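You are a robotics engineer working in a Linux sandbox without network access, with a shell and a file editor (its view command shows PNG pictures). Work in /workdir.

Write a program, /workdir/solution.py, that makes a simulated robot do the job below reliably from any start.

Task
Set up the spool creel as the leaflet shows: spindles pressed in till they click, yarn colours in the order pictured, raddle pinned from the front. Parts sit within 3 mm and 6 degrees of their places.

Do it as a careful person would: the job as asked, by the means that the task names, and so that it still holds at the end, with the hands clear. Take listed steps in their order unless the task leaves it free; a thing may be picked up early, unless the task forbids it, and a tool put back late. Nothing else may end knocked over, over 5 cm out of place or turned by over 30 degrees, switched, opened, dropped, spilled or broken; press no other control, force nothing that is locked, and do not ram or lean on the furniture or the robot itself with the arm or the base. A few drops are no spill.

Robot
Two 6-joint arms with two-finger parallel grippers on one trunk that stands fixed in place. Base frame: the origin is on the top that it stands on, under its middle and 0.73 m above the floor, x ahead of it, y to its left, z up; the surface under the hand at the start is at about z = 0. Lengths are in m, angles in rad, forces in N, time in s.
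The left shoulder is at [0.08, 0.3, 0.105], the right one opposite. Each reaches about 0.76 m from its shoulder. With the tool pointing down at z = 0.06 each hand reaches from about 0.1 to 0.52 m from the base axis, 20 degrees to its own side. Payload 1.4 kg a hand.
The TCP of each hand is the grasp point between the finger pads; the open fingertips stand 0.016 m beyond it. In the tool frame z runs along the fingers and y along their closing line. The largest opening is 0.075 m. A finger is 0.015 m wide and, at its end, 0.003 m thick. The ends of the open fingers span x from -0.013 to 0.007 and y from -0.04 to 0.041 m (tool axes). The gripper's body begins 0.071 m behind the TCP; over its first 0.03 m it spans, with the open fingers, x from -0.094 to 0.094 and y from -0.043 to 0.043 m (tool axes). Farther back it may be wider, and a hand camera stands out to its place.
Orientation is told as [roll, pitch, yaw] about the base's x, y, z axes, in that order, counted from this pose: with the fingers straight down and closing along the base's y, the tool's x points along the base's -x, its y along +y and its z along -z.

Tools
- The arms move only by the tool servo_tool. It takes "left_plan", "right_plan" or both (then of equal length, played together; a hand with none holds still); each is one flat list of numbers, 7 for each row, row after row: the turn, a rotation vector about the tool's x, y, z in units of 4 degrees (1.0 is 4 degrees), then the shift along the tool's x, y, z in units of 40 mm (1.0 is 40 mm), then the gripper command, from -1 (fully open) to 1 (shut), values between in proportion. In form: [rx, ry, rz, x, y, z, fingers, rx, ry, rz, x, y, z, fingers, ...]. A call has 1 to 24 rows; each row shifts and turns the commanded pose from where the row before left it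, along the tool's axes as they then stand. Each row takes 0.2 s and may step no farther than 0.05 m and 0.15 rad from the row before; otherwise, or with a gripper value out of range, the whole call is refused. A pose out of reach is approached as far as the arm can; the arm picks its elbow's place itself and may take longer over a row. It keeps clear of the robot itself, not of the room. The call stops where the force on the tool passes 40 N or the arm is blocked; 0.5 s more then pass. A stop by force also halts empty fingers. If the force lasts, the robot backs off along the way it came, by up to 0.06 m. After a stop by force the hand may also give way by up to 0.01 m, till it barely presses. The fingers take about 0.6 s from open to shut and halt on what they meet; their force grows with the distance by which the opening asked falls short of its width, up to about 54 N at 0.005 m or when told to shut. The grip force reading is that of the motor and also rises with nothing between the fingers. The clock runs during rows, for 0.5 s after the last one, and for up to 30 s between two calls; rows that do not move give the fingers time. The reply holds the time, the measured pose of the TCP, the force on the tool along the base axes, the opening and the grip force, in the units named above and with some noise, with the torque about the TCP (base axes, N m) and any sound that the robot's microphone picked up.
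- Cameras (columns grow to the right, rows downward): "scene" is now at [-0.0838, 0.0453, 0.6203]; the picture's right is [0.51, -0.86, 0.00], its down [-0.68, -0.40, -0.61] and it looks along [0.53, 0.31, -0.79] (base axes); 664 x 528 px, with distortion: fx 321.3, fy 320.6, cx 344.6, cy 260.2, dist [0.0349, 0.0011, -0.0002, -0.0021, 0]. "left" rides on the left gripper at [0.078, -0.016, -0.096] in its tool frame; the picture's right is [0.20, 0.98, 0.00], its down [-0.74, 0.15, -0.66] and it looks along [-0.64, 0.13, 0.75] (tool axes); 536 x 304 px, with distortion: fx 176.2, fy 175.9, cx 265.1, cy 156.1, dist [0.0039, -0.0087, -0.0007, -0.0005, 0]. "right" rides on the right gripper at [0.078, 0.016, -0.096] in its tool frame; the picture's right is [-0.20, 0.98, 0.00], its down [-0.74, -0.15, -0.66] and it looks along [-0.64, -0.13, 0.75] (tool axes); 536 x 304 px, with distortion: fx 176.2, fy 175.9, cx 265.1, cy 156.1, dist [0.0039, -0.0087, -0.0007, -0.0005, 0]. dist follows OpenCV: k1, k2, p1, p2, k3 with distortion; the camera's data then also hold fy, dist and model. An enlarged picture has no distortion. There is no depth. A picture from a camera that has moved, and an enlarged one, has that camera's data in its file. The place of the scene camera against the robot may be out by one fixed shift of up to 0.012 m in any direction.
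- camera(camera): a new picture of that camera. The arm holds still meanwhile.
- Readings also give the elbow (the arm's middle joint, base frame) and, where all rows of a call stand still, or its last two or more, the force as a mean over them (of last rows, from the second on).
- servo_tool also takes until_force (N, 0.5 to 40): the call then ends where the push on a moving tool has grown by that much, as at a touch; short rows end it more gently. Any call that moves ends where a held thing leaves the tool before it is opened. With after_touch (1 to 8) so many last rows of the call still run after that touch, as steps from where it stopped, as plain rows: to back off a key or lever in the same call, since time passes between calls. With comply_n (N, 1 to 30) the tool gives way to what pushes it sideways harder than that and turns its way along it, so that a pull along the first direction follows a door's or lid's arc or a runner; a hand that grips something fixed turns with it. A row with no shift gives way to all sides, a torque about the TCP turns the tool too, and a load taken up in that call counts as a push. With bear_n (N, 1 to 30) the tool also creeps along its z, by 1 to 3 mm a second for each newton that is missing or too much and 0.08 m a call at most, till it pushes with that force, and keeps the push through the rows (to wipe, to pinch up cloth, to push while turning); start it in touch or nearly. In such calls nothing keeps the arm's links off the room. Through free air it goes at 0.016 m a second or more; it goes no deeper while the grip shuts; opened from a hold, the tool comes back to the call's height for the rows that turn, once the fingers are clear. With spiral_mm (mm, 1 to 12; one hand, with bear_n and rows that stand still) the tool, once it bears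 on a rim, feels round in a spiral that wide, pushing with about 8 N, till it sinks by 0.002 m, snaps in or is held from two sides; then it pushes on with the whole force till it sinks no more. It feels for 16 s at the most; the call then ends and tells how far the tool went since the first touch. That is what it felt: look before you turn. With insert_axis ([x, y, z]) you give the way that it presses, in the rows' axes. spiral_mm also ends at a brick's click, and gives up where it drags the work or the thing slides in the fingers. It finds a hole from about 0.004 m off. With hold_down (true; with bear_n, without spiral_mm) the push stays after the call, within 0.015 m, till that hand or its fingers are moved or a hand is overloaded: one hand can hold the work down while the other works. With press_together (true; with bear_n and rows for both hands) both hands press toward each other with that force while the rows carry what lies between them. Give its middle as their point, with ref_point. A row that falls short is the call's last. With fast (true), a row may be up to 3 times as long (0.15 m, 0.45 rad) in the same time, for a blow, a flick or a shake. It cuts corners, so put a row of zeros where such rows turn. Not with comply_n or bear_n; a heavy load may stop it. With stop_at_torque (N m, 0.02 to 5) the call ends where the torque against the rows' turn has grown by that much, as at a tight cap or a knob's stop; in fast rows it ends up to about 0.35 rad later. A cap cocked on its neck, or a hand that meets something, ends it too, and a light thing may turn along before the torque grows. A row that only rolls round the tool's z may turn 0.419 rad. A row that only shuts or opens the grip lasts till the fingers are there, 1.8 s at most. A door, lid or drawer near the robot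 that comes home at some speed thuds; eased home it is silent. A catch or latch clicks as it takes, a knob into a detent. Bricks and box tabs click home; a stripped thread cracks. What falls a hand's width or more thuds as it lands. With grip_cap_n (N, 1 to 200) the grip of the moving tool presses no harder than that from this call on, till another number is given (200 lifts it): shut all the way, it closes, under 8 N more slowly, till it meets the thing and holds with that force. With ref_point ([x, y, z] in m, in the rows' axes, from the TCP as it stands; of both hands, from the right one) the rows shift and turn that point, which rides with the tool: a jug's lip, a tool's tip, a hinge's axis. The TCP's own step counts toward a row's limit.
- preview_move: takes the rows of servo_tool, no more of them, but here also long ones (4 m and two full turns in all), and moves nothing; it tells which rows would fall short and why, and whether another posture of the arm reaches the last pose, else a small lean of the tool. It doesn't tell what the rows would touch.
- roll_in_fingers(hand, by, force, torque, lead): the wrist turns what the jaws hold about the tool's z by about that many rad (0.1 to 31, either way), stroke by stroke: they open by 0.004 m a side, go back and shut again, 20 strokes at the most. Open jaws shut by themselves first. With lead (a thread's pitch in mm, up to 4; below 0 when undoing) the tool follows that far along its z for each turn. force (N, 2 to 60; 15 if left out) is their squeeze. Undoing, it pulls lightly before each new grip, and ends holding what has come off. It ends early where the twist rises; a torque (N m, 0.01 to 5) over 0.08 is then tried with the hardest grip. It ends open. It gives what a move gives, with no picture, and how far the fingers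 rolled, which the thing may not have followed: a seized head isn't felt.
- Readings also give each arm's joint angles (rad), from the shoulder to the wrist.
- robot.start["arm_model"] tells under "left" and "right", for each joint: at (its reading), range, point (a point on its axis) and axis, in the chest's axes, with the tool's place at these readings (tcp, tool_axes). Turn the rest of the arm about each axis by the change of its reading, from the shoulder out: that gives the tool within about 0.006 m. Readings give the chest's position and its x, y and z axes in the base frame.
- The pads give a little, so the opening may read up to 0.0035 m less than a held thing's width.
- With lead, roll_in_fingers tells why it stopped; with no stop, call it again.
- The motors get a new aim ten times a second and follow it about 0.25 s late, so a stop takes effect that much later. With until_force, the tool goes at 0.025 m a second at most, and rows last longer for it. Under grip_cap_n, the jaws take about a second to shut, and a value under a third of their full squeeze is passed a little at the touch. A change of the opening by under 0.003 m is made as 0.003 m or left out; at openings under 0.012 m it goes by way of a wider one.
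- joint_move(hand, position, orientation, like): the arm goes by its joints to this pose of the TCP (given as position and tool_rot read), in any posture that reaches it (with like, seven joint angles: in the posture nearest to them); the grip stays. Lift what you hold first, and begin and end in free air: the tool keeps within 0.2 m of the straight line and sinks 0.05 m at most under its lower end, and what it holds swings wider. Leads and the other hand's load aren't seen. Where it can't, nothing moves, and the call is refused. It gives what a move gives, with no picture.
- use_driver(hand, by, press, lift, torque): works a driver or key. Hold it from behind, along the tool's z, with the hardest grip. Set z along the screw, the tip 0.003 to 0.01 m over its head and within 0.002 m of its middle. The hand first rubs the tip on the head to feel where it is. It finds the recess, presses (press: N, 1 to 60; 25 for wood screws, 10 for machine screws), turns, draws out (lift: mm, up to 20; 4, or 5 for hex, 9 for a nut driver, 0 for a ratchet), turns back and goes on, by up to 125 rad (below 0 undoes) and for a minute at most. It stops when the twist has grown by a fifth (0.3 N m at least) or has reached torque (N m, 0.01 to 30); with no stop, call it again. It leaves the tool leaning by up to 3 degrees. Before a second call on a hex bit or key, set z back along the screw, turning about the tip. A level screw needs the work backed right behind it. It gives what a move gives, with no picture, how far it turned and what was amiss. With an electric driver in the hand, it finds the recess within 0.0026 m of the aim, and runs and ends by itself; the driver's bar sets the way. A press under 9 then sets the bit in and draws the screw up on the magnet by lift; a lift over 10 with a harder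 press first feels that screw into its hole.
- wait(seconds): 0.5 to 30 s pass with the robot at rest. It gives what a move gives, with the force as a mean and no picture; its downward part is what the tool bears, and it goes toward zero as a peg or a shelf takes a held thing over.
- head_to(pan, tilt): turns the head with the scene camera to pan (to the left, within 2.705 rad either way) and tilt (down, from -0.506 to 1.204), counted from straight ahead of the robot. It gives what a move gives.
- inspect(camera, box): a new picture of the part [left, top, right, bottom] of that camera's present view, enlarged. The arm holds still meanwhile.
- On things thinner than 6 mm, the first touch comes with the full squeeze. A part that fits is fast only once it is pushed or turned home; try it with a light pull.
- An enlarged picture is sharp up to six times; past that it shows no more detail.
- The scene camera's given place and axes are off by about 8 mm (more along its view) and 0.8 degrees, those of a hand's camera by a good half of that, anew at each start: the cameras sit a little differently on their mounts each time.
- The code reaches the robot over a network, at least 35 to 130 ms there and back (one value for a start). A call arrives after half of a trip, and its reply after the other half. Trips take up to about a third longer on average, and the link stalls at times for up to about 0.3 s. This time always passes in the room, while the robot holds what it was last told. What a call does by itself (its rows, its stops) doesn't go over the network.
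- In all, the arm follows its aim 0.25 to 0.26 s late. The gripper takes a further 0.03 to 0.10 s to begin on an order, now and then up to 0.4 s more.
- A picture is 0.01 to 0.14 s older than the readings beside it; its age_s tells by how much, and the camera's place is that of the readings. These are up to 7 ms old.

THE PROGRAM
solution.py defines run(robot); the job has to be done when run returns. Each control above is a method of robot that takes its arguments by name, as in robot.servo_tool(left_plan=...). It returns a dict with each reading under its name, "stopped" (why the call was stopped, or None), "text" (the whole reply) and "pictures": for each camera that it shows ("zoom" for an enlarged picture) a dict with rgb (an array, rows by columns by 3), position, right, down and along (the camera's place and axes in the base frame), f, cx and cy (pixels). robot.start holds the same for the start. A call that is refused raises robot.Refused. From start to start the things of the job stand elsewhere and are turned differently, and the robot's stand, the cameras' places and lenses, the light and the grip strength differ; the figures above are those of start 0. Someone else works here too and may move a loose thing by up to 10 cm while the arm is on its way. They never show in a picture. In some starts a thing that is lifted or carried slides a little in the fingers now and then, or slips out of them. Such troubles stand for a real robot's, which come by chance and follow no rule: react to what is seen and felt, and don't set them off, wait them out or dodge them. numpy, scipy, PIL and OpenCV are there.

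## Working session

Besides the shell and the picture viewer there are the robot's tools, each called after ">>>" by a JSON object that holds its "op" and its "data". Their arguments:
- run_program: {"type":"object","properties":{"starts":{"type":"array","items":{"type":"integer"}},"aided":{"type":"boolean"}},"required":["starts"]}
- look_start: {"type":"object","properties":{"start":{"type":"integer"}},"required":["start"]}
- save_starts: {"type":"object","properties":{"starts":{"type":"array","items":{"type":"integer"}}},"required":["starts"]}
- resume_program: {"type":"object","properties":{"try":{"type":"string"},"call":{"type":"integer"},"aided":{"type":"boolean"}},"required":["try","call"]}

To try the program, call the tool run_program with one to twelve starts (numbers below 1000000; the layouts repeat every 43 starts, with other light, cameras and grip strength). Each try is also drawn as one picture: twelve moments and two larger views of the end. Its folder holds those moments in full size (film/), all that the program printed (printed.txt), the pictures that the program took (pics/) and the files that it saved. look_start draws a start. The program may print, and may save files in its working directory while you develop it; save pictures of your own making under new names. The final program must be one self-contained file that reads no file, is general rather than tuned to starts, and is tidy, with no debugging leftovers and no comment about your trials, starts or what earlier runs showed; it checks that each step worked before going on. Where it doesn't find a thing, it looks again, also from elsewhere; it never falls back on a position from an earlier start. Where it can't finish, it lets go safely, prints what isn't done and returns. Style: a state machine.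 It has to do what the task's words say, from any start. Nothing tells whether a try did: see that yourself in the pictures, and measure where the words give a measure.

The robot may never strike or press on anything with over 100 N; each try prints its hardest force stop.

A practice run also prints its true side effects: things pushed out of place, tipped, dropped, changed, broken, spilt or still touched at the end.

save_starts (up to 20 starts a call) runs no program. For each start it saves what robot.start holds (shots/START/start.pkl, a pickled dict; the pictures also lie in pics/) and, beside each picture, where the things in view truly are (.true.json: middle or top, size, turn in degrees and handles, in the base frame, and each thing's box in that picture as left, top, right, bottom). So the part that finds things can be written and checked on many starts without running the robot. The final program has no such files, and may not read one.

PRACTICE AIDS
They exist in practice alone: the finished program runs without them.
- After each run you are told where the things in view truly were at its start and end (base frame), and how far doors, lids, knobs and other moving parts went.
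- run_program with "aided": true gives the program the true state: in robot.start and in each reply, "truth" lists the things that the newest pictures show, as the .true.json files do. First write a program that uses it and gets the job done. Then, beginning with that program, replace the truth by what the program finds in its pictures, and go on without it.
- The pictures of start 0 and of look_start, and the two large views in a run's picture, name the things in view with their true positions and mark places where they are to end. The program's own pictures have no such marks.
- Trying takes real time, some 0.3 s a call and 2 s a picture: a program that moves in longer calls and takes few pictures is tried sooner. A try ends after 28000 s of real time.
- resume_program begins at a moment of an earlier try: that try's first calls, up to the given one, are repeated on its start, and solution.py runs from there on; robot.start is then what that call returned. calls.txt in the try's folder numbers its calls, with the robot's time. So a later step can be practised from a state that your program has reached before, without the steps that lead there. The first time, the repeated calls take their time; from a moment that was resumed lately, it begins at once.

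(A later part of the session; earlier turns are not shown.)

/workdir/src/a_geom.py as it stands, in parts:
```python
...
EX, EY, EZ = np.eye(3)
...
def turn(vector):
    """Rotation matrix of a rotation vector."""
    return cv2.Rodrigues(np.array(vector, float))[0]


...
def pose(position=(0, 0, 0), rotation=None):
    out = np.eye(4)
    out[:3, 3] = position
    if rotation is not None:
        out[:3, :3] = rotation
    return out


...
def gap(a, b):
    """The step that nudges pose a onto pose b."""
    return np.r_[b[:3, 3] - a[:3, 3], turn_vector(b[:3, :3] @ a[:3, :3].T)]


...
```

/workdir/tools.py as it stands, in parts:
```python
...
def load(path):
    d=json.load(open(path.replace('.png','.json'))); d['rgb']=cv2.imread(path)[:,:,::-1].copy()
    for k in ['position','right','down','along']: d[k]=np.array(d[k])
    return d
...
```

```bash
cd /workdir; cat src/c_vision.py; cat kin.py; cat dev0.py; cat dev1.py; cat tools.py
```

```text
# ----------------------------------------------------------------------------------------------
# Pictures, and fitting the edges of known shapes to them
# ----------------------------------------------------------------------------------------------

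def camera_pose(picture):
    axes = np.array([picture["right"], picture["down"], picture["along"]], float).T
    return pose(picture["position"], Rotation.from_matrix(axes).as_matrix())


class View:
    """A picture without distortion. told is the camera's pose as read, eye the best known one."""

    def __init__(self, picture):
        self.rgb = np.ascontiguousarray(picture["rgb"])
        self.f, self.centre = picture["f"], np.array([picture["cx"], picture["cy"]])
        self.size = np.array(self.rgb.shape[1::-1])
        self.told = self.eye = camera_pose(picture)
        self.smooth = cv2.GaussianBlur(self.rgb.astype(np.float32), (0, 0), 0.7)

    def pixels(self, local):
        return local[..., :2] / np.maximum(local[..., 2:], 1e-3) * self.f + self.centre

    def project(self, points):
        return self.pixels(apply(inverse(self.eye), points))

    def inside(self, pixels, border=3):
        return ((pixels > border) & (pixels < self.size - 1 - border)).all(-1)

    def rays(self, pixels):
        flat = (np.asarray(pixels, float) - self.centre) / self.f
        return np.concatenate([flat, np.ones_like(flat[..., :1])], -1) @ self.eye[:3, :3].T

    def on_level(self, pixels, z):
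        rays = self.rays(pixels)
        return self.eye[:3, 3] + rays * (z - self.eye[2, 3]) / np.minimum(rays[..., 2:], -1e-3)

    def sample(self, pixels, image=None):
        """Values of the image at an array of pixels of any shape."""
        image = self.smooth if image is None else image
        flat = pixels.reshape(-1, 2).astype(np.float32)
        grid = np.pad(flat, ((0, 512 - len(flat) % 512), (0, 0))).reshape(-1, 512, 2)
        values = cv2.remap(image, grid, None, cv2.INTER_LINEAR, borderMode=cv2.BORDER_REPLICATE)
        return values.reshape(-1, *image.shape[2:])[:len(flat)].reshape(pixels.shape[:-1] + image.shape[2:])


def visible_edges(view, shape, placed, hiders=(), most=260):
    """Edge points and tangents that show in the view. Poses are given in the camera's frame."""
    eye = inverse(placed)[:3, 3]
    points, tangents = shape.edges_from(eye)
    local = apply(placed, points)
    keep = (local[:, 2] > 0.02) & view.inside(view.pixels(local))
    keep &= norm(np.cross(tangents, unit(points - eye)), 1) > 0.15
    points, tangents, local = points[keep], tangents[keep], local[keep]
    keep = shape.first_hit(eye, points, -0.0002) > 1 - 0.0008 / norm(local, 1)
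    for other, other_placed, grow in hiders:
        back = inverse(other_placed)
        keep &= other.first_hit(back[:3, 3], apply(back, local), grow) > 1
    chosen = np.flatnonzero(keep)
    if len(chosen) > most:
        chosen = chosen[np.linspace(0, len(chosen) - 1, most).astype(int)]
    return points[chosen], tangents[chosen]


def edge_normals(view, placed, points, tangents):
    pixels = view.pixels(apply(placed, points))
    along = unit(view.pixels(apply(placed, points + 1e-4 * tangents)) - pixels)
    return pixels, along[:, ::-1] * (1, -1)


def edge_candidates(view, pixels, normals, reach, count=3):
    """Offsets along the normals of the clearest edges within reach, and how clear each is (0..1)."""
    steps = np.arange(-reach - 2, reach + 3)
    aside = np.array([-1.5, 0, 1.5])[:, None, None, None] * (normals[:, ::-1] * (1, -1))[:, None]
    where = pixels[:, None] + steps[:, None] * normals[:, None]
    colours = view.sample(where + aside).mean(0)
    level = (colours[:, 2:] + colours[:, :-2]).mean(2) / 2 + 50
    slope = norm(colours[:, 2:] - colours[:, :-2], 2) / level
    before, middle, after = slope[:, :-2], slope[:, 1:-1], slope[:, 2:]
    peaks = np.where((middle > before) & (middle >= after) & view.inside(where[:, 2:-2], 1), middle, 0)
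    offsets = steps[2:-2] + 0.5 * (before - after) / np.minimum(before - 2 * middle + after, -1e-6)
    order = np.argsort(-peaks, 1)[:, :count]
    clear = np.clip((np.take_along_axis(peaks, order, 1) - 0.03) / 0.12, 0, 1)
    return np.take_along_axis(offsets, order, 1), clear


class Fit:
    """Finds the parameters at which the edges of shapes lie on the edges in pictures.

    scene(x) lists (view, shape, the shape's pose in the camera's frame, hiders) for parameters x,
    which are expected about zero with the given covariance.
    """

    def __init__(self, scene, covariance, start=None):
        self.scene, self.prior = scene, np.linalg.inv(covariance)
        self.x = np.zeros(len(covariance)) if start is None else np.array(start, float)
        self.covariance, self.information = covariance, np.zeros_like(covariance)
        self.support, self.counts = [], []

    def _measure(self, reach):
        terms = self.scene(self.x)
        moved = [self.scene(self.x + 1e-5 * e) for e in np.eye(len(self.x))]
        found = []
        for k, (view, shape, placed, hiders) in enumerate(terms):
            points, tangents = visible_edges(view, shape, placed, hiders)
            pixels, normals = edge_normals(view, placed, points, tangents)
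            slopes = [((view.pixels(apply(m[k][2], points)) - pixels) * normals).sum(1) / 1e-5 for m in moved]
            found.append((np.array(slopes).T, *edge_candidates(view, pixels, normals, reach)))
        self.counts = [len(f[0]) for f in found]
        return [np.vstack(part) for part in zip(*found)]

    def _best_step(self, slopes, offsets, clear, widths, step):
        for width in widths:
            misses = offsets - (slopes @ step)[:, None]
            weights = clear * np.exp(-0.5 * (misses / width) ** 2)
            weights /= weights.sum(1, keepdims=True) + 0.3
            noise = 4 * max(width, 1.0) ** 2
            information = slopes.T @ (weights.sum(1)[:, None] * slopes) / noise
            pull = slopes.T @ (weights * offsets).sum(1) / noise - self.prior @ self.x
            step = np.linalg.solve(information + self.prior, pull)
        misses = offsets - (slopes @ step)[:, None]
        hits = (clear * np.exp(-0.5 * (misses / 1.2) ** 2)).max(1)
        score = hits.sum() - 0.5 * (self.x + step) @ self.prior @ (self.x + step)
        return score, step, information, hits

    def run(self, reach=12, tries=12):
        """Fits within so many pixels of the start, from several first guesses; returns itself."""
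        random = np.random.default_rng(0)
        for stage, now in enumerate((reach, max(4, reach // 3), 3)):
            slopes, offsets, clear = self._measure(int(now))
            if not len(slopes):
                self.support = [0.0] * len(self.counts)
                return self
            zero = np.zeros(len(self.x))
            results = [self._best_step(slopes, offsets, clear, np.geomspace(now / 2, 0.8, 8), zero)]
            for _ in range(tries if stage == 0 else 0):
                guess = random.multivariate_normal(zero, self.covariance)
                guess *= min(1, 0.5 * now / (np.std(slopes @ guess) + 1e-9))
                results.append(self._best_step(slopes, offsets, clear, np.geomspace(max(now / 4, 1), 0.8, 8), guess))
            self.score, step, self.information, hits = max(results, key=lambda r: r[0])
            self.x = self.x + step
        self.covariance = np.linalg.inv(self.information + self.prior)
        self.support = [float(h.mean()) if len(h) else 0.0 for h in np.split(hits, np.cumsum(self.counts)[:-1])]
        return self
import numpy as np
from scipy.spatial.transform import Rotation as Rot
R0=np.diag([-1.,1,-1])
def rodr(a,t):
    K=np.array([[0,-a[2],a[1]],[a[2],0,-a[0]],[-a[1],a[0],0]])
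    return np.eye(3)+np.sin(t)*K+(1-np.cos(t))*K@K
class Arm:
    def __init__(s,start,side):
        m=start['arm_model'][side]; I=[0,1,3,4,5,6]
        s.at=np.array(m['at'])[I]; s.rng=np.array(m['range'])[I]
        c=np.array(start['chest position'])
        s.pt=np.array(m['point'])[I]+c; ax=np.array(m['axis'])[I]; s.ax=ax/np.linalg.norm(ax,axis=1)[:,None]
        s.tcp=np.array(m['tcp'])+c
        u,_,vt=np.linalg.svd(np.array(m['tool_axes']).T); s.R=u@vt
    def fk(s,q,full=False):
        R=np.eye(3); t=np.zeros(3); P=[];A=[]
        for i in range(6):
            P.append(R@s.pt[i]+t); A.append(R@s.ax[i])
            Ri=rodr(s.ax[i],q[i]-s.at[i])
            t=t+R@(s.pt[i]-Ri@s.pt[i]); R=R@Ri
        p=R@s.tcp+t; Rt=R@s.R
        return (p,Rt,np.array(P),np.array(A)) if full else (p,Rt)
    def ik(s,p,R,q0=None,n=60):
        q=s.at.copy() if q0 is None else np.array(q0,float)
        for _ in range(n):
            pp,RR,P,A=s.fk(q,True)
            e=np.r_[p-pp,0.3*Rot.from_matrix(R@RR.T).as_rotvec()]
            if np.linalg.norm(e)<1e-5: break
            J=np.vstack([np.cross(A,pp-P).T,0.3*A.T])
            dq=np.linalg.solve(J.T@J+1e-5*np.eye(6),J.T@e)
            dq*=min(1,0.4/np.abs(dq).max())
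            q=np.clip(q+dq,s.rng[:,0],s.rng[:,1])
        return q,np.linalg.norm(e)
import pickle, time, os
np.set_printoptions(precision=4,suppress=True,linewidth=160)
def rot_of(rpy): return Rot.from_euler('xyz',rpy).as_matrix()@R0
def tool(yaw,tilt):
    return rodr(np.array([0,0,1.]),yaw)@rodr(np.array([0,1.,0]),-tilt)@R0
class H:
    def __init__(s,robot,side):
        s.robot=robot; s.side=side; s.arm=Arm(robot.start,side); s.upd(robot.start); s.cp,s.cR=s.p.copy(),s.R.copy(); s.g=-1; s.log=[]
    def upd(s,r):
        s.r=r; s.p=np.array(r[s.side+'_position']); s.R=rot_of(r[s.side+'_tool_rot']); s.q=np.array(r[s.side+'_joint angles'])[[0,1,3,4,5,6]]
    def go(s,p,R=None,n=None,hold=0,g=None,verbose=True,**kw):
        p=np.array(p,float); R=s.cR if R is None else R
        if g is not None: s.g=g
        rv=Rot.from_matrix(s.cR.T@R).as_rotvec()
        n=n or int(max(1,np.ceil(np.linalg.norm(p-s.cp)/0.03),np.ceil(np.linalg.norm(rv)/0.12)))
        rows=[]; Rk=s.cR
        for i in range(n):
            rows+=list(rv/n/np.radians(4))+list(Rk.T@(p-s.cp)/n/0.04)+[s.g]
            Rk=Rk@Rot.from_rotvec(rv/n).as_matrix()
        rows+=[0,0,0,0,0,0,s.g]*hold
        t=time.time()
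        r=s.robot.servo_tool(**{s.side+'_plan':[float(x) for x in rows]},**kw)
        s.upd(r); s.cp,s.cR=p,R
        if verbose: print('t %.1f real %.2f cmd'%(r['t'],time.time()-t),p,'err mm',(s.p-p)*1000,'deg',np.degrees(Rot.from_matrix(s.R@R.T).as_rotvec()).round(2),'F',r[s.side+'_contact_force'],r['stopped'],[k for k in r if 'reach' in k])
        return r
def jgo(h,q,hold=0):
    q0,_=h.arm.ik(h.cp,h.cR,h.q)
    poses=[h.arm.fk(q0+(q-q0)*t) for t in np.linspace(0,1,61)]
    d=sum(np.linalg.norm(a[0]-b[0]) for a,b in zip(poses,poses[1:])); an=sum(Rot.from_matrix(a[1].T@b[1]).magnitude() for a,b in zip(poses,poses[1:]))
    n=int(max(2,np.ceil(d/0.035),np.ceil(an/0.11)))
    poses=[h.arm.fk(q0+(q-q0)*t) for t in np.linspace(0,1,n+1)[1:]]
    while poses:
        part,poses=poses[:22],poses[22:]
        p,R=h.p,h.R; rows=[]
        for pp,RR in part:
            rows+=list(Rot.from_matrix(R.T@RR).as_rotvec()/np.radians(4))+list(R.T@(pp-p)/0.04)+[h.g]; p,R=pp,RR
        r=h.robot.servo_tool(**{h.side+'_plan':[float(x) for x in rows]}); h.upd(r); h.cp,h.cR=h.p,h.R
        if r['stopped']: print('stopped',r['stopped'])
def box_for(h,pts,pad=8):
    c=h.robot.start['pictures'][h.side]; p0=np.array(h.robot.start[h.side+'_position']); Rs=rot_of(h.robot.start[h.side+'_tool_rot'])
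    Rc=h.R@Rs.T@np.array([c['right'],c['down'],c['along']]).T; pc=h.p+h.R@Rs.T@(c['position']-p0)
    X=(np.array(pts)-pc)@Rc; u=X[:,0]/X[:,2]*c['f']+c['cx']; v=X[:,1]/X[:,2]*c['f']+c['cy']
    H_,W_=c['rgb'].shape[:2]
    return [int(max(0,u.min()-pad)),int(max(0,v.min()-pad)),int(min(W_,u.max()+pad)),int(min(H_,v.max()+pad))]
import numpy as np, cv2, json, pickle, glob
from scipy.spatial.transform import Rotation as Rot
np.set_printoptions(precision=4,suppress=True,linewidth=170)
def load(path):
    d=json.load(open(path.replace('.png','.json'))); d['rgb']=cv2.imread(path)[:,:,::-1].copy()
    for k in ['position','right','down','along']: d[k]=np.array(d[k])
    return d
def Rm(d): return np.array([d['right'],d['down'],d['along']]).T
def ray(d,u,v): return Rm(d)@np.array([(u-d['cx'])/d['f'],(v-d['cy'])/d.get('fy',d['f']),1])
def onz(d,u,v,z):
    r=ray(d,u,v); return d['position']+r*(z-d['position'][2])/r[2]
def sheet(ims,cols,path,scale=1):
    h=max(i.shape[0] for i in ims); w=max(i.shape[1] for i in ims)
    rows=(len(ims)+cols-1)//cols; o=np.zeros((rows*h,cols*w,3),np.uint8)
    for k,i in enumerate(ims): o[k//cols*h:k//cols*h+i.shape[0],k%cols*w:k%cols*w+i.shape[1]]=i
    if scale!=1: o=cv2.resize(o,None,fx=scale,fy=scale,interpolation=cv2.INTER_AREA if scale<1 else cv2.INTER_CUBIC)
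    cv2.imwrite(path,o[:,:,::-1])
```

View /workdir/start0/pics/000_scene.png

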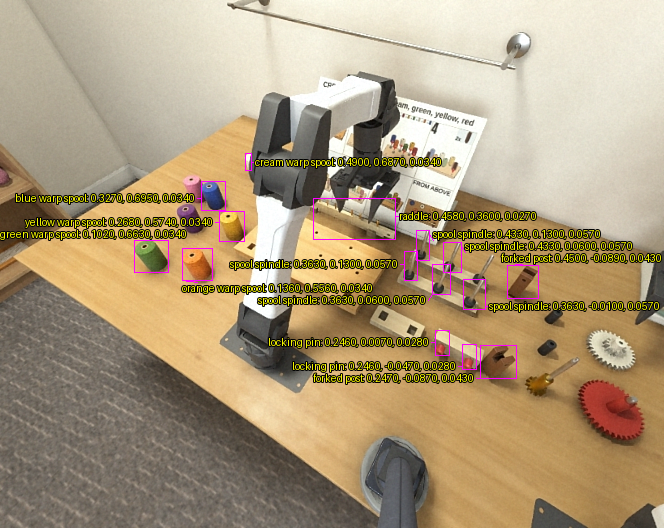

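```bash
cd /workdir; cat cal0.py; cat cal2.py; cat geo0.py; cat geo5.py
```

```text
from tools import *
from kin import *
from scipy.optimize import least_squares
import itertools
B=np.array([[.055,.125],[-.003,.075],[.055,.025],[-.003,-.025],[.055,-.075],[-.003,-.125]])
def blobs(rgb):
    g=rgb.astype(np.float32); v=g[:,:,0]
    bg=cv2.morphologyEx(cv2.GaussianBlur(v,(0,0),1),cv2.MORPH_CLOSE,np.ones((41,41),np.uint8))
    rel=v/np.maximum(bg,1)
    n,lab,st,ce=cv2.connectedComponentsWithStats((rel<0.62).astype(np.uint8))
    out=[]
    for i in range(1,n):
        x,y,w,h,a=st[i]
        if a<5 or a>900 or x<2 or y<2 or x+w>v.shape[1]-2 or y+h>v.shape[0]-2: continue
        m=(lab==i).astype(np.uint8); d1=cv2.dilate(m,np.ones((5,5),np.uint8)); ring=(cv2.dilate(m,np.ones((9,9),np.uint8))-d1)>0
        c=g[ring]; 
        if c[:,0].std()/c[:,0].mean()>0.06 or c[:,2].mean()/c[:,0].mean()>0.68: continue
        b=c[:,0].mean(); dark=np.percentile(v[m>0],60)
        wgt=np.clip((b-v)/(b-dark),0,1)*d1; wgt[wgt<0.15]=0
        yy,xx=np.nonzero(wgt); ww=wgt[yy,xx]
        out.append([(xx*ww).sum()/ww.sum(),(yy*ww).sum()/ww.sum(),ww.sum()])
    return np.array(out).reshape(-1,3)
def proj(d,X,R=None,p=None):
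    R=Rm(d) if R is None else R; p=d['position'] if p is None else p
    Y=(X-p)@R; return np.c_[Y[:,0]/Y[:,2]*d['f']+d['cx'],Y[:,1]/Y[:,2]*d['f']+d['cy']]
def match(d,X):
    b=blobs(d['rgb']); best=None
    for i in range(len(X)):
        for j in range(len(b)):
            r1=X[i]-d['position']; r2=ray(d,*b[j,:2]); r1/=np.linalg.norm(r1); r2/=np.linalg.norm(r2)
            if np.arccos(r1@r2)>0.17: continue
            R=Rot.align_vectors([r1],[r2])[0].as_matrix()@Rm(d)
            D=np.linalg.norm(proj(d,X,R)[:,None]-b[None,:,:2],axis=2)/d['f']
            sc=np.minimum(D.min(1),0.06).sum()
            if best is None or sc<best[0]: best=(sc,D)
    if best is None: return [],np.zeros((0,2))
    D=best[1]; I=[i for i in range(len(X)) if D[i].min()<0.06]
    return I,b[D[I].argmin(1),:2]
if __name__=='__main__':
  data={}
  for s in [15,25,35]:
    st,bx,by,log=pickle.load(open(f'runs/009_start{s}/log.pkl','rb'))
    X=np.c_[B+[0.305,by],np.full(6,0.02)]
    for side,r,d in log:
        if side=='scene': continue
        I,uv=match(d,X)
        if len(I)<4: continue
        f=lambda x:(proj(d,X[I],Rot.from_rotvec(x[:3]).as_matrix()@Rm(d),d['position']+x[3:])-uv).ravel()
        o=least_squares(f,np.zeros(6)); rms=np.sqrt(np.mean(o.fun**2))
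        if s==15: print(s,side,len(I),'rms %.2f'%rms,np.degrees(o.x[:3]).round(1),(o.x[3:]*1000).round(1),np.round(r[side+'_joint angles'],2)[[0,1,3,4,5,6]])
        if rms<2: data.setdefault((s,side),[]).append((I,uv,{k:v for k,v in d.items() if k!='rgb'},r,o.x))
  pickle.dump(data,open('cal0.pkl','wb'))
from cal0 import *
import sys
data=pickle.load(open('cal0.pkl','rb'))
def rot_of(rpy): return Rot.from_euler('xyz',rpy).as_matrix()@R0
def gtorque(arm,q):
    p,R,P,A=arm.fk(q,True)
    cm=[(1,(P[1]+P[2])/2,1.3),(2,(P[2]+P[3])/2,1.0),(3,(P[3]+P[4])/2,0.45),(4,P[5],0.4),(5,p-R[:,2]*0.1,0.7)]
    return np.array([sum(np.cross(c-P[j],[0,0,-9.81*m])@A[j] for k,c,m in cm if k>=j) for j in range(6)])
for s in [15,25,35]:
  st,bx,by,log=pickle.load(open(f'runs/009_start{s}/log.pkl','rb'))
  arms={k:Arm(st,k) for k in ['left','right']}
  prev={}; last=None
  for side,r,d in log:
      if r is None: continue
      q=np.array(r[side+'_joint angles'])[[0,1,3,4,5,6]]
      if last is not None and last[0]==side: prev[r['t']]=q-last[1]
      last=(side,q)
  obs=[]
  for a,side in enumerate(['left','right']):
    for I,uv,d,r,x in data[(s,side)]:
        if r['t'] not in prev: continue
        q=np.array(r[side+'_joint angles'])[[0,1,3,4,5,6]]; p=np.array(r[side+'_position']); R=rot_of(r[side+'_tool_rot'])
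        pf,Rf=arms[side].fk(q)
        obs.append((a,side,I,uv,d,q,p,R,pf,Rf,gtorque(arms[side],q),np.clip(prev[r['t']]/0.01,-1,1)))
  for mode in ['sag dir','sag tsign','sag dir tsign','sag dir tsign gain']:
    N=36
    def cam(x,o):
        a,side,I,uv,d,q,p,R,pf,Rf,tg,sg=o; y=x[a*N:a*N+N]
        pt,Rt=arms[side].fk(q+y[:6]+y[12:18]*tg+y[18:24]*(q-arms[side].at)+y[24:30]*sg+y[30:36]*np.tanh(tg/0.1))
        dR=Rt@Rf.T; pc=pt+dR@(d['position']-pf)+Rt@y[9:12]; Rc=Rt@Rot.from_rotvec(y[6:9]).as_matrix()@Rt.T@dR@Rm(d)
        return Rc,pc
    w=lambda k,v:[v if k in mode else 1e-7]*6
    sig=np.r_[np.tile(np.r_[[0.05]*6,[0.015]*3,[0.006]*3,w('sag',.01),w('gain',.02),w('dir',.01),w('tsign',.01)],2),0.02,0.003,0.003]
    def f(x):
        out=[]
        for o in obs:
            X=np.c_[B+[0.305,by],np.full(6,0.02)]+x[-3:]
            out.append(((proj(o[4],X[o[2]],*cam(x,o))-o[3])/o[4]['f']).ravel()/0.001)
        return np.r_[np.concatenate(out),x/sig]
    o_=least_squares(f,np.zeros(len(sig)),x_scale=sig,max_nfev=8); x=o_.x
    print(s,mode,'rms mrad %.2f'%(np.sqrt(np.mean(o_.fun[:-len(sig)]**2))),'board',x[-3:]*1000)
    if mode=='sag dir tsign':
      for a in range(2):
        y=x[a*N:a*N+N]; print('   off deg',np.degrees(y[:6]).round(2),'mount',np.degrees(y[6:9]).round(2),(y[9:12]*1000).round(1),'sag',(y[12:18]*1000).round(1),'\n      dir',(y[24:30]*1000).round(1),'tsign',(y[30:]*1000).round(1))
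exec(open('/workdir/src/a_geom.py').read()); exec(open('/workdir/src/c_vision.py').read())
from tools import sheet, load
import pickle, cal0, json
from scipy.optimize import least_squares
HOLES=cal0.B+[0.003,0]
def pnp_views(path,sides=('scene','left','right')):
    st,bx,by,log=pickle.load(open(path,'rb'))
    X=np.c_[HOLES,np.full(6,0.024)]; off=np.array([bx+0.003,by,0]); out=[]; eye=None
    for side,r,d in log:
        if side not in sides or 'dist' in d: continue
        v=View(d); v.side=side; v.r=r; v.off=off
        if side=='scene' and eye is not None: v.eye=eye; out.append(v); continue
        I,uv=cal0.match(d,X+off)
        if len(I)<5: continue
        e0=shifted(v.told,-off)
        o=least_squares(lambda x:(v.pixels(apply(inverse(nudged(e0,x)),X[I]))-uv).ravel(),np.zeros(6))
        if np.abs(o.fun).max()>0.5: continue
        v.eye=nudged(e0,o.x); out.append(v)
        if side=='scene': eye=v.eye
    return out
def draw(view,items,scale=1):
    im=cv2.resize(view.rgb,None,fx=scale,fy=scale,interpolation=cv2.INTER_CUBIC) if scale!=1 else view.rgb.copy()
    for k,(shape,T) in enumerate(items):
        P=inverse(view.eye)@T
        pts,_=visible_edges(view,shape,P,[(s,inverse(view.eye)@t,-0.0005) for j,(s,t) in enumerate(items) if j!=k],2000)
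        for u in view.pixels(apply(P,pts)): cv2.circle(im,tuple((((u+.5)*scale-.5)*16).astype(int).tolist()),9,(0,255,255),-1,cv2.LINE_AA,4)
    return im
def score(views,items,w=1.0):
    tot=0
    for v in views:
        for shape,T in (items(v) if callable(items) else items):
            P=inverse(v.eye)@T
            pts,tg=visible_edges(v,shape,P,(),3000)
            if not len(pts): continue
            px,n=edge_normals(v,P,pts,tg)
            o,c=edge_candidates(v,px,n,int(2*w+2))
            tot+=((c*np.exp(-0.5*(o/w)**2)).max(1)-0.25).sum()
    return tot
def tune(views,make,d,keys=None,stages=((1.0,3,2.0),(0.5,2,1.0),(0.25,2,0.7))):
    for step,n,w in stages:
        for k in keys or d:
            c=[d[k]+step*i for i in range(-n,n+1)]
            sc=[score(views,make({**d,k:x}),w) for x in c]
            d[k]=c[int(np.argmax(sc))]
    print(d); return d
def truth(s):
    T={}
    for c in ['scene','left','right']:
        for t in json.load(open(f'/workdir/shots/{s%43}/pics/000_{c}.true.json'))['things']: T[(t['name'],tuple(t['centre']))]=t
    return list(T.values())
def load_views():
    out={}
    for s,V in pickle.load(open('/workdir/views.pkl','rb')).items():
        out[s]=[]
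        for d in V:
            v=View.__new__(View); v.__dict__=d; v.s=s; out[s].append(v)
    View.smooth=property(lambda v: v.__dict__.get('_s') if '_s' in v.__dict__ else v.__dict__.setdefault('_s',cv2.GaussianBlur(v.rgb.astype(np.float32),(0,0),0.7)))
    return out
def seeing(VS,point,fmin=1500,border=60):
    return [v for V in VS.values() for v in V if v.side=='scene' and v.f>fmin and v.inside(v.project(np.array(point)),border)]
m=1e-3
def gn(views,make,d,keys=None,widths=(6,4,3,2,1.5,1,1,0.8),quiet=False):
    keys=keys or list(d); d={k:float(x) for k,x in d.items()}
    def geom(dd,v):
        it=make(dd); it=it(v) if callable(it) else it
        return [(S,inverse(v.eye)@T) for S,T in it]
    for w in widths:
        A=np.eye(len(keys))*0.5; b=np.zeros(len(keys)); hit=[]
        d={k:x+1.37e-4*(i+1) for i,(k,x) in enumerate(d.items())}
        for v in views:
            G=geom(d,v); Gs=[geom({**d,k:d[k]+1e-6},v) for k in keys]
            for j,(S,P) in enumerate(G):
                eye=inverse(P)[:3,3]; pts,tg=S.edges_from(eye); loc=apply(P,pts)
                keep=v.inside(v.pixels(loc))&(loc[:,2]>0.02)&(S.first_hit(eye,pts,-0.0002)>1-0.0008/norm(loc,1))
                for jj,(S2,P2) in enumerate(G):
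                    if jj!=j: keep&=S2.first_hit(inverse(P2)[:3,3],apply(inverse(P2),loc),-0.0003)>1-0.0008/norm(loc,1)
                if not keep.any(): continue
                px,n=edge_normals(v,P,pts[keep],tg[keep]); J=[]
                for g in Gs:
                    p2=g[j][0].edges_from(inverse(g[j][1])[:3,3])[0]
                    J.append(((v.pixels(apply(g[j][1],p2[keep]))-px)*n).sum(1)/1e-6 if len(p2)==len(pts) else np.zeros(keep.sum()))
                J=np.array(J).T; o,c=edge_candidates(v,px,n,int(2.5*w+2))
                W=c*np.exp(-0.5*(o/w)**2); hit+=list(W.max(1)); W/=W.sum(1,keepdims=True)+0.3
                A+=J.T@(W.sum(1)[:,None]*J); b+=J.T@(W*o).sum(1)
        st=np.linalg.solve(A,b)*1.3
        for k,x in zip(keys,st): d[k]+=x
    if not quiet: print({k:round(float(x),2) for k,x in d.items()},'support %.2f'%np.mean(hit))
    return d
def crop(v,items,pt,w=165,h=130):
    im=draw(v,items,2); u=(v.project(np.array(pt))*2).astype(int); u=np.clip(u,[2*w,2*h],[im.shape[1]-2*w,im.shape[0]-2*h]); return im[u[1]-2*h:u[1]+2*h,u[0]-2*w:u[0]+2*w]
exec(open('/workdir/geo0.py').read())
def tool_of(r,s): return pose(r[s+'_position'],Rotation.from_euler('xyz',r[s+'_tool_rot']).as_matrix()@np.diag([-1.,1,-1]))
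def fingers(d,w):
    S=Shape(0.002)
    for s in (1,-1):
        P=lambda x,y,z:np.array([x,s*(w*500+y),z])*m
        S.line(P(7,0.3,16),P(7,d['t0']-0.3,16))
        S.line(P(7,d['t0'],14),P(7,d['t1'],-4)).line(P(7,d['t2'],-10),P(7,d['t3'],-40))
        S.line(P(d['x0'],0,12),P(d['x1'],d['g'],-28),(0,-s,0))
    return S
G=[]
for s in (35,78):
    st,bx,by,log=pickle.load(open(f'/workdir/runs/011_start{s}/log.pkl','rb'))
    for side in ('left','right'):
        V=[]
        for sd,r,d in log:
            if sd==side and d['f']>250 and r[side+'_opening']>0.03:
                v=View(d); v.w=r[side+'_opening']; v.eye=v.m0=inverse(tool_of(r,side))@v.told; V.append(v)
        G.append(V)
d=dict(t0=3,t1=6,t2=8,t3=19,x0=-11,x1=-47,g=1.)
def fit(V,reach):
    x0=getattr(V[0],'x',None); S=[fingers(d,v.w) for v in V]
    f=Fit(lambda x:[(v,s,inverse(nudged(v.m0,x)),()) for v,s in zip(V,S)],np.diag([.004**2]*3+[.006**2]*3),x0).run(reach,40)
    for v in V: v.eye=nudged(v.m0,f.x); v.x=f.x
    return f
for it in range(6):
    F=[fit(V,30 if it<2 else 5) for V in G]
    d=gn(sum(G,[]),lambda d:(lambda v:[(fingers(d,v.w),np.eye(4))]),d,widths=(4,3,2,1.5) if it<2 else (1.5,1),quiet=it<5)
for f in F: print((f.x*1000).round(1),np.round(f.support,2))
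sheet([draw(V[k],[(fingers(d,V[k].w),np.eye(4))]) for V in G for k in (0,2)][:6],3,'view/b.png')
```

```bash
cd /workdir; ls shots/0 shots/0/pics; python3 - <<'E'
import pickle,json,glob,numpy as np
s=pickle.load(open('shots/0/start.pkl','rb'))
print({k:(v if k not in('pictures','text') else None) for k,v in s.items()})
f=glob.glob('shots/0/pics/*scene*true.json')[0]
print(open(f).read()[:1500])
E
```

```text
shots/0:
pics
start.pkl

shots/0/pics:
000_left.json
000_left.png
000_left.true.json
000_right.json
000_right.png
000_right.true.json
000_scene.json
000_scene.png
000_scene.true.json
{'stopped': None, 'text': None, 't': 0.0, 'left_position': [0.3992, 0.2969, 0.1131], 'left_tool_rot': [-0.007, -0.007, 0.009], 'left_contact_force': [-0.6, -0.7, 0.6], 'left_wrist_torque': [-0.01, 0.0, 0.01], 'left_opening': 0.0751, 'left_grasp_force': 0.1, 'left_joint angles': [0.003, 0.428, 0.0, 1.349, 1.358, 1.564, 0.014], 'left_elbow': [0.19, 0.2989, 0.345], 'right_position': [0.3992, -0.2964, 0.1305], 'right_tool_rot': [0.009, -0.007, -0.009], 'right_contact_force': [-1.4, -0.4, 0.0], 'right_wrist_torque': [0.01, 0.02, 0.02], 'right_opening': 0.0751, 'right_grasp_force': 0.0, 'right_joint angles': [0.005, 0.433, 0.0, 1.272, 1.429, 1.562, 0.012], 'right_elbow': [0.1909, -0.299, 0.345], 'chest position': [0.0002, 0.0, 0.1051], 'chest axes': [[1.0, 0.0, 0.0], [0.0, 1.0, 0.0], [0.0, 0.0, 1.0]], 'head pan, tilt': [0.538, 0.913], 'pictures': None, 'arm_model': {'left': {'at': [0.00436, 0.42778, 0.0, 1.34949, 1.35787, 1.56434, 0.01361], 'range': [[-2.58309, 3.01942], [-1.53589, 2.05949], [0.0, 0.0], [0.03491, 3.05433], [-1.53589, 1.53589], [0.03491, 3.10669], [-2.05949, 2.05949]], 'point': [[0.06, 0.3, -0.0409], [0.08, 0.2999, 0.0], [0.08, 0.2999, 0.0], [0.1895, 0.2994, 0.2403], [0.4416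, 0.2983, 0.2488], [0.4816, 0.2982, 0.175], [0.4423, 0.2981, 0.1395]], 'axis': [[0.0, 0.0, -1.0], [0.0043, 1.0, 0.0], [0.0, 0.0, 0.0], [0.0043, 1.0, 0.0], [0.0043, 1.0, 0.0], [1.0, -0.0043, 0.0066], [-0.0066, 0.0066, 1.0]], 'slides': [False, False, False, False, False, False, False], 'tcp': [0.3992, 0.2969, 0.0082], 'tool_axes': [[-0.9999, -0.0093, -0.0065], [-0.0092, 0.9999, -0.0066], [0.0066, -0.0066, -1.0]]}, 'right': {'at': [0.00489, 0.43337, 0.0, 1.27182, 1.42925, 1.56242, 0.01309], 'range': [[-2.58309, 3.01942], [-1.53589, 2.05949], [0.0, 0.0], [0.03491, 3.05433], [-1.53589, 1.53589], [0.03491, 3.10669], [-2.05949, 2.05949]], 'point': [[0.06, -0.3, -0.0409], [0.08, -0.2999, 0.0], [0.08, -0.2999, 0.0], [0.1908, -0.2993, 0.2396], [0.4417, -0.2981, 0.2663], [0.4817, -0.298, 0.1926], [0.4425, -0.2978, 0.157]], 'axis': [[0.0, 0.0, 1.0], [-0.0049, 1.0, 0.0], [0.0, 0.0, 0.0], [-0.0049, 1.0, 0.0], [-0.0049, 1.0, 0.0], [-1.0, -0.0049, -0.0072], [0.0071, 0.0084, -0.9999]], 'slides': [False, False, False, False, False, False, False], 'tcp': [0.3994, -0.2964, 0.0257], 'tool_axes': [[-0.9999, 0.0082, -0.0071], [0.0081, 0.9999, 0.0085], [0.0071, 0.0084, -0.9999]]}}}
{"time_s": 0.0, "things": [{"name": "blue warp spool", "centre": [0.327, 0.695, 0.034], "size": [0.044, 0.044, 0.068], "yaw": -92.0, "tilt": 0, "foot_top_z": [0.0, 0.068], "box": [201, 181, 225, 210]}, {"name": "orange warp spool", "centre": [0.136, 0.556, 0.034], "size": [0.044, 0.044, 0.068], "yaw": -98.0, "tilt": 0, "foot_top_z": [0.0, 0.068], "box": [182, 248, 212, 280]}, {"name": "cream warp spool", "centre": [0.49, 0.687, 0.034], "size": [0.044, 0.044, 0.068], "yaw": -93.0, "tilt": 0, "foot_top_z": [0.0, 0.068], "box": [245, 153, 251, 170]}, {"name": "green warp spool", "centre": [0.102, 0.663, 0.034], "size":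 [0.044, 0.044, 0.068], "yaw": 119.0, "tilt": 0, "foot_top_z": [0.0, 0.068], "box": [134, 240, 168, 272]}, {"name": "yellow warp spool", "centre": [0.268, 0.574, 0.034], "size": [0.044, 0.044, 0.068], "yaw": -91.0, "tilt": 0, "foot_top_z": [0.0, 0.068], "box": [219, 211, 244, 241]}, {"name": "red warp spool", "centre": [0.506, 0.609, 0.034], "size": [0.044, 0.044, 0.068], "yaw": 124.0, "tilt": 0, "foot_top_z": [0.0, 0.068]}, {"name": "forked post", "centre": [0.45, -0.089, 0.043], "size": [0.024, 0.03, 0.086], "yaw": 79.0, "tilt": 0, "foot_top_z": [0.0, 0.086], "box": [507, 265, 538, 298]}, {"name": "forked post", "centre": [0.247, -0.087, 0.043], "size": [0.024, 0.03, 0.086], "yaw": 136.0, "tilt": 0, "foot_top_z": [0.0, 0.086], "box": [480, 345, 516, 378]}, {"name": "raddle", "centre": [0.458, 0.36, 0.027], "size": [0.3, 0.01, 0.05], "yaw": -90.0, "tilt": 0, "foot
```

```bash
cd /workdir; python3 - <<'E'
import json,numpy as np
def truth(s):
    T={}
    for c in ['scene','left','right']:
        for t in json.load(open(f'/workdir/shots/{s%43}/pics/000_{c}.true.json'))['things']: T[(t['name'],tuple(t['centre']))]=t
    return list(T.values())
for s in range(43):
    T=truth(s)
    pins=[t for t in T if 'pin' in t['name'] and 'spin' not in t['name']]
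    sp=[t for t in T if 'spindle' in t['name']]
    posts=[(t['centre'][0],t['centre'][1],int(t['yaw']),int(t['tilt'])) for t in T if 'post' in t['name']]
    rad=[(t['centre'][0],t['centre'][1],int(t['yaw'])) for t in T if 'raddle' in t['name']]
    spools=[(t['name'][:2],round(t['centre'][0],2),round(t['centre'][1],2))+((t['tilt'],) if t['tilt'] else ()) for t in T if 'warp' in t['name']]
    print(s,'pin',pins[0]['centre'][:2] if pins else None,'P',posts,'R',rad,' '.join('%s%.2f,%.2f'%x[:3]+('!' if len(x)>3 else '') for x in spools))
E
```

```text
0 pin [0.246, 0.007] P [(0.45, -0.089, 79, 0), (0.247, -0.087, 136, 0)] R [(0.458, 0.36, -90)] bl0.33,0.69 or0.14,0.56 cr0.49,0.69 gr0.10,0.66 ye0.27,0.57 re0.51,0.61
1 pin [0.196, -0.043] P [(0.126, 0.035, -140, 0), (0.252, -0.169, 3, 0)] R [(0.385, 0.35, -91)] bl0.27,0.62 or0.05,0.52 cr0.37,0.62 gr0.04,0.65 ye0.15,0.56 re0.32,0.52
2 pin [0.246, -0.143] P [(0.575, -0.084, 162, 0), (0.331, 0.01, -65, 90)] R [(0.458, 0.21, -90)] bl0.33,0.54 or0.12,0.43 cr0.49,0.51 gr0.22,0.62 ye0.34,0.43 re0.41,0.50
3 pin [0.246, -0.193] P [(0.159, 0.114, 69, 0), (0.298, -0.115, -99, 0)] R [(0.458, 0.16, -90)] bl0.34,0.49 or0.16,0.34 cr0.44,0.52 gr0.12,0.47 ye0.32,0.40 re0.44,0.38
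4 pin [0.246, 0.007] P [(0.424, -0.08, -105, 0), (0.168, 0.125, -125, 0)] R [(0.458, 0.36, -90)] bl0.34,0.67 or0.24,0.59 cr0.42,0.71 gr0.12,0.63 ye0.36,0.59 re0.45,0.60
5 pin [0.146, -0.143] P [(0.013, 0.162, -107, 0), (0.32, -0.264, 0, 0)] R [(0.358, 0.21, -90)] bl0.20,0.52 or0.08,0.44 cr0.29,0.53 gr0.01,0.62 ye0.18,0.43 re0.28,0.46
6 pin [0.196, -0.143] P [(0.136, 0.137, -94, 0), (0.046, 0.11, 20, 0)] R [(0.382, 0.207, -92)] bl0.28,0.54 or0.19,0.44 cr0.40,0.52 gr0.13,0.60 ye0.29,0.45 re0.39,0.43
7 pin [0.246, 0.007] P [(0.148, -0.029, 52, 0)] R [(0.458, 0.36, -90)] bl0.34,0.68 or0.18,0.59 cr0.42,0.70 gr0.18,0.79 ye0.31,0.58 re0.37,0.60
8 pin [0.246, -0.093] P [(0.168, 0.119, -24, 0), (0.091, 0.075, -59, 0)] R [(0.421, 0.227, -90)] bl0.35,0.58 or0.11,0.40 cr0.44,0.59 gr0.16,0.56 ye0.34,0.49 re0.42,0.51
9 pin [0.246, -0.593] P [(0.152, -0.169, -20, 0), (0.148, -0.426, 131, 0)] R [(0.431, -0.24, -94)] bl0.32,0.08 or0.10,-0.07 cr0.48,0.01 gr0.16,0.05 ye0.33,-0.02 re0.40,-0.01
10 pin [0.246, -0.093] P [(0.303, -0.031, -31, 0), (0.336, -0.22, -103, 0)] R [(0.458, 0.26, -90)] bl0.33,0.58 or0.13,0.39 cr0.40,0.64 gr0.14,0.55 ye0.29,0.47 re0.46,0.47
11 pin [0.246, -0.093] P [(0.302, -0.028, -131, 0), (0.139, 0.198, -174, 0)] R [(0.458, 0.26, -90)] bl0.31,0.59 or0.17,0.49 cr0.43,0.59 gr0.17,0.65 ye0.28,0.51 re0.47,0.48
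12 pin [0.196, -0.043] P [(0.271, -0.162, -6, 0), (0.457, 0.016, -122, 0)] R [(0.408, 0.31, -90)] bl0.27,0.64 or0.19,0.55 cr0.42,0.62 gr0.16,0.70 ye0.29,0.55 re0.39,0.54
13 pin [0.246, -0.393] P [(0.131, -0.208, 168, 0), (0.118, -0.056, -23, 0)] R [(0.497, -0.027, -87)] bl0.33,0.28 or0.12,0.16 cr0.50,0.29 gr0.20,0.39 ye0.19,0.19 re0.36,0.18
14 pin [0.246, 0.007] P [(0.313, 0.025, -122, 0), (0.309, 0.113, -55, 0)] R [(0.458, 0.36, -90)] bl0.31,0.68 or0.16,0.53 cr0.52,0.63 gr0.25,0.78 ye0.28,0.57 re0.40,0.59
15 pin [0.246, -0.243] P [(0.318, -0.083, 116, 90), (0.32, -0.298, -88, 0)] R [(0.458, 0.11, -90)] bl0.33,0.44 cr0.51,0.43 gr0.23,0.51 ye0.24,0.35 re0.41,0.36
16 pin [0.246, -0.193] P [(0.34, -0.272, 41, 0), (0.553, -0.126, -77, 0)] R [(0.43, 0.12, -92)] bl0.31,0.49 or0.15,0.27 cr0.45,0.47 gr0.16,0.51 ye0.27,0.39 re0.47,0.40
17 pin [0.246, -0.193] P [(0.201, -0.08, -31, 0), (0.029, -0.087, 21, 0)] R [(0.432, 0.123, -88)] bl0.34,0.48 cr0.48,0.50 gr0.22,0.60 ye0.32,0.38 re0.43,0.42
18 pin [0.246, 0.007] P [(0.142, -0.008, -51, 0), (0.054, 0.127, -56, 0)] R [(0.458, 0.36, -90)] bl0.35,0.67 or0.21,0.59 cr0.46,0.68 gr0.14,0.64 ye0.31,0.57 re0.43,0.60
19 pin [0.246, -0.193] P [(0.088, 0.137, 15, 0), (0.159, 0.129, 174, 0)] R [(0.458, 0.16, -90)] bl0.32,0.49 or0.26,0.41 cr0.43,0.48 gr0.25,0.59 ye0.33,0.38 re0.45,0.38
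20 pin [0.246, 0.007] P [(0.22, -0.094, -116, 0), (0.428, -0.069, -71, 0)] R [(0.458, 0.36, -90)] bl0.33,0.67 or0.21,0.61 cr0.45,0.71 gr0.21,0.79 ye0.29,0.57 re0.41,0.64
21 pin [0.196, -0.043] P [(0.42, -0.12, -147, 0), (0.462, 0.072, 135, 0)] R [(0.408, 0.31, -90)] bl0.29,0.64 or0.07,0.46 cr0.47,0.63 gr0.07,0.68 ye0.24,0.56 re0.41,0.53
22 pin [0.246, 0.007] P [(0.362, -0.103, 1, 0), (0.314, 0.015, -51, 0)] R [(0.458, 0.36, -90)] bl0.31,0.67 or0.10,0.51 cr0.41,0.72 gr0.14,0.68 ye0.32,0.59 re0.41,0.57
23 pin [0.246, 0.007] P [(0.483, -0.04, -160, 0), (0.203, 0.086, -11, 0)] R [(0.458, 0.36, -90)] bl0.30,0.68 or0.17,0.49 cr0.48,0.67 gr0.12,0.64 ye0.32,0.60 re0.39,0.58
24 pin [0.246, 0.007] P [(0.114, 0.093, 42, 0), (0.553, 0.123, -176, 0)] R [(0.458, 0.36, -90)] bl0.34,0.68 or0.15,0.49 cr0.47,0.70 gr0.12,0.72 ye0.24,0.59 re0.33,0.60
25 pin [0.246, -0.243] P [(0.277, -0.351, -66, 0), (0.484, -0.196, 88, 0)] R [(0.43, 0.075, -91)] bl0.32,0.42 or0.19,0.34 cr0.39,0.42 gr0.16,0.44 ye0.28,0.36 re0.41,0.33
26 pin [0.246, -0.093] P [(0.286, 0.022, 120, 0), (0.067, -0.114, 29, 0)] R [(0.458, 0.26, -90)] bl0.32,0.59 or0.16,0.46 cr0.56,0.54 gr0.19,0.65 ye0.24,0.50 re0.48,0.52
27 pin [0.196, -0.143] P [(0.141, 0.09, 19, 0), (0.385, 0.026, 15, 0)] R [(0.408, 0.21, -90)] bl0.28,0.53 or0.12,0.41 cr0.36,0.55 gr0.10,0.58 ye0.24,0.47 re0.34,0.46
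28 pin [0.246, 0.007] P [(0.31, -0.078, 179, 0), (0.484, 0.132, -88, 0)] R [(0.42, 0.361, -91)] bl0.33,0.69 or0.11,0.48 cr0.43,0.67 gr0.10,0.62 ye0.34,0.61 re0.45,0.60
29 pin [0.246, 0.007] P [(0.205, -0.106, -127, 0), (0.492, 0.104, 87, 0)] R [(0.502, 0.361, -94)] bl0.33,0.68 or0.22,0.59 cr0.53,0.60 gr0.17,0.76 ye0.34,0.60 re0.44,0.60
30 pin [0.246, 0.007] P [(0.284, -0.102, -129, 0), (0.358, -0.081, 104, 0)] R [(0.458, 0.36, -90)] bl0.32,0.67 or0.12,0.49 cr0.51,0.61 gr0.10,0.75 ye0.23,0.59 re0.42,0.62
31 pin [0.246, -0.093] P [(0.035, 0.122, 150, 0), (0.534, -0.035, -119, 0)] R [(0.458, 0.26, -90)] bl0.33,0.59 or0.25,0.48 cr0.47,0.57 gr0.12,0.57 ye0.34,0.51 re0.43,0.49
32 pin [0.246, 0.007] P [(0.303, 0.005, -178, 0)] R [(0.42, 0.398, -91)] bl0.34,0.68 or0.13,0.56 cr0.43,0.70 gr0.16,0.80 ye0.24,0.62 re0.38,0.61
33 pin [0.246, -0.193] P [(0.178, 0.157, -11, 0), (0.142, -0.206, 133, 0)] R [(0.458, 0.16, -90)] bl0.32,0.48 or0.17,0.37 cr0.54,0.46 gr0.15,0.52 ye0.30,0.41 re0.42,0.43
34 pin [0.196, -0.043] P [(0.138, 0.064, 114, 0), (0.136, -0.016, -145, 0)] R [(0.408, 0.31, -90)] bl0.26,0.62 or0.11,0.49 cr0.37,0.62 gr0.06,0.58 ye0.20,0.55 re0.36,0.55
35 pin [0.246, -0.293] P [(0.535, -0.214, 70, 0), (0.184, -0.201, 30, 0)] R [(0.458, 0.06, -90)] bl0.32,0.39 or0.15,0.22 cr0.42,0.41 gr0.14,0.43 ye0.27,0.30 re0.45,0.29
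36 pin [0.246, 0.007] P [(0.38, -0.092, -66, 0), (0.141, 0.039, 37, 90)] R [(0.458, 0.36, -90)] bl0.30,0.68 or0.14,0.50 cr0.40,0.69 gr0.14,0.64 ye0.28,0.59 re0.39,0.61
37 pin [0.246, -0.193] P [(0.344, -0.327, 124, 0), (0.168, 0.148, 93, 0)] R [(0.458, 0.16, -90)] bl0.34,0.49 cr0.50,0.41 gr0.12,0.52 ye0.33,0.41 re0.43,0.38
38 pin [0.246, -0.193] P [(0.175, 0.166, -94, 0), (0.356, -0.307, -82, 0)] R [(0.458, 0.16, -90)] bl0.30,0.49 or0.23,0.39 cr0.45,0.51 gr0.20,0.57 ye0.31,0.38 re0.47,0.43
39 pin [0.246, 0.007] P [(0.387, -0.107, -24, 0), (0.099, 0.428, -31, 0)] R [(0.483, 0.361, -88)] bl0.33,0.69 or0.10,0.49 cr0.45,0.68 gr0.13,0.72 ye0.24,0.61 re0.48,0.56
40 pin [0.196, 0.057] P [(0.137, -0.074, 155, 0), (0.484, 0.067, 179, 0)] R [(0.408, 0.41, -90)] bl0.28,0.71 or0.10,0.53 cr0.34,0.79 gr0.11,0.78 ye0.29,0.64 re0.35,0.67
41 pin [0.246, -0.143] P [(0.127, 0.017, -5, 0), (0.43, -0.229, -79, 0)] R [(0.428, 0.171, -92)] bl0.31,0.54 or0.17,0.44 cr0.47,0.54 gr0.15,0.56 ye0.28,0.44 re0.42,0.46
42 pin [0.246, -0.293] P [(0.168, 0.172, -146, 0), (0.044, -0.136, 103, 0)] R [(0.432, 0.026, -88)] bl0.33,0.37 or0.20,0.31 cr0.46,0.40 gr0.18,0.45 ye0.31,0.30 re0.45,0.24
```

```bash
cd /workdir; cat > /tmp/k.py <<'E'
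exec(open('/workdir/src/a_geom.py').read())
import pickle
from scipy.optimize import least_squares
np.set_printoptions(precision=4,suppress=True,linewidth=170)
def tool_of(r,s): return pose(r[s+'_position'],Rotation.from_euler('xyz',r[s+'_tool_rot']).as_matrix()@np.diag([-1.,1,-1]))
D=[]
for s in (15,25,35):
    st,bx,by,log=pickle.load(open(f'runs/009_start{s}/log.pkl','rb'))
    for side,r,d in log:
        if r is None or side=='scene': continue
        q=np.array(r[side+'_joint angles'])[[0,1,3,4,5,6]]
        D.append((side,q,tool_of(r,side)))
def fk(side,q,g):
    s=1 if side=='left' else -1
    a=[-s*q[0],q[1],q[2]-np.pi/2,q[3],g[-2]*s*(q[4]-np.pi/2),g[-1]*s*q[5]]
    T=pose((g[0],s*g[1],0),turn(EZ*a[0]))@pose((g[2],0,g[3]),turn(EY*a[1]))@pose((0,0,g[4]),turn(EY*a[2]))@pose((g[5],0,g[6]),turn(EY*a[3]))@pose((g[7],0,0),turn(EZ*a[4]))@pose((0,0,0),turn(EX*a[5]))@pose((g[8],0,g[9]),turn(EY*np.pi/2))
    return T
g0=np.array([.06,.3,.02,.105,.264,.245,.06,.074,.166,-.044])
for s5 in (1,-1):
  for s6 in (1,-1):
    f=lambda g:np.concatenate([gap(fk(sd,q,np.r_[g,s5,s6]),T)*[1,1,1,.2,.2,.2] for sd,q,T in D])
    if np.abs(f(g0)).max()<0.02:
        o=least_squares(f,g0); print(s5,s6,o.x*1000,np.abs(o.fun).max(),o.fun.std(),f(g0).std())
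E
python3 /tmp/k.py; python3 - <<'E'
import pickle
st,bx,by,log=pickle.load(open('/workdir/runs/010_start0/log.pkl','rb'))
for side,r,d in log: print(side, None if r is None else (r['left_joint angles'],r['right_joint angles'],r['head pan, tilt']), round(d['f']),round(d['cx']),round(d['cy']),d['rgb'].shape, list(d.keys()) if side=='scene' and d['f']<330 else '')
E
```

```text
1 -1 [ 60.0164 299.9843  20.0672 104.7359 264.082  244.8376  60.123   74.2098 166.0618 -43.898 ] 0.0009025687159336104 0.00023388795540372665 0.00026408486300757056
scene ([-1.752, -0.106, 0.0, 1.614, 1.19, 1.552, 0.003], [-1.742, -0.096, 0.0, 1.62, 1.175, 1.557, 0.009], [0.686, 1.0]) 321 345 260 (528, 664, 3) ['position', 'right', 'down', 'along', 'f', 'cx', 'cy', 'fy', 'dist', 'model', 'age_s', 'rgb']
scene None 958 312 402 (524, 664, 3) 
scene None 877 -61 230 (524, 664, 3) 
scene None 816 128 64 (524, 664, 3) 
scene None 959 -168 404 (524, 664, 3) 
scene None 969 517 628 (524, 664, 3) 
scene None 963 694 503 (524, 664, 3) 
scene None 822 -140 -89 (524, 664, 3) 
scene None 968 113 593 (524, 664, 3) 
scene None 1911 -492 292 (524, 664, 3) 
scene None 1910 -192 67 (524, 664, 3) 
scene None 1915 -516 -147 (524, 664, 3) 
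scene None 1926 240 836 (524, 664, 3) 
scene None 1915 -98 650 (524, 664, 3) 
scene None 1922 -973 185 (524, 664, 3) 
scene None 1918 -738 -258 (524, 664, 3) 
scene ([0.705, 0.209, 0.0, 1.293, 1.204, 1.566, -0.002], [-1.742, -0.098, 0.0, 1.621, 1.175, 1.555, 0.01], [0.686, 1.0]) 321 345 260 (528, 664, 3) ['position', 'right', 'down', 'along', 'f', 'cx', 'cy', 'fy', 'dist', 'model', 'age_s', 'rgb']
scene None 969 517 628 (524, 664, 3) 
scene None 963 694 503 (524, 664, 3) 
```

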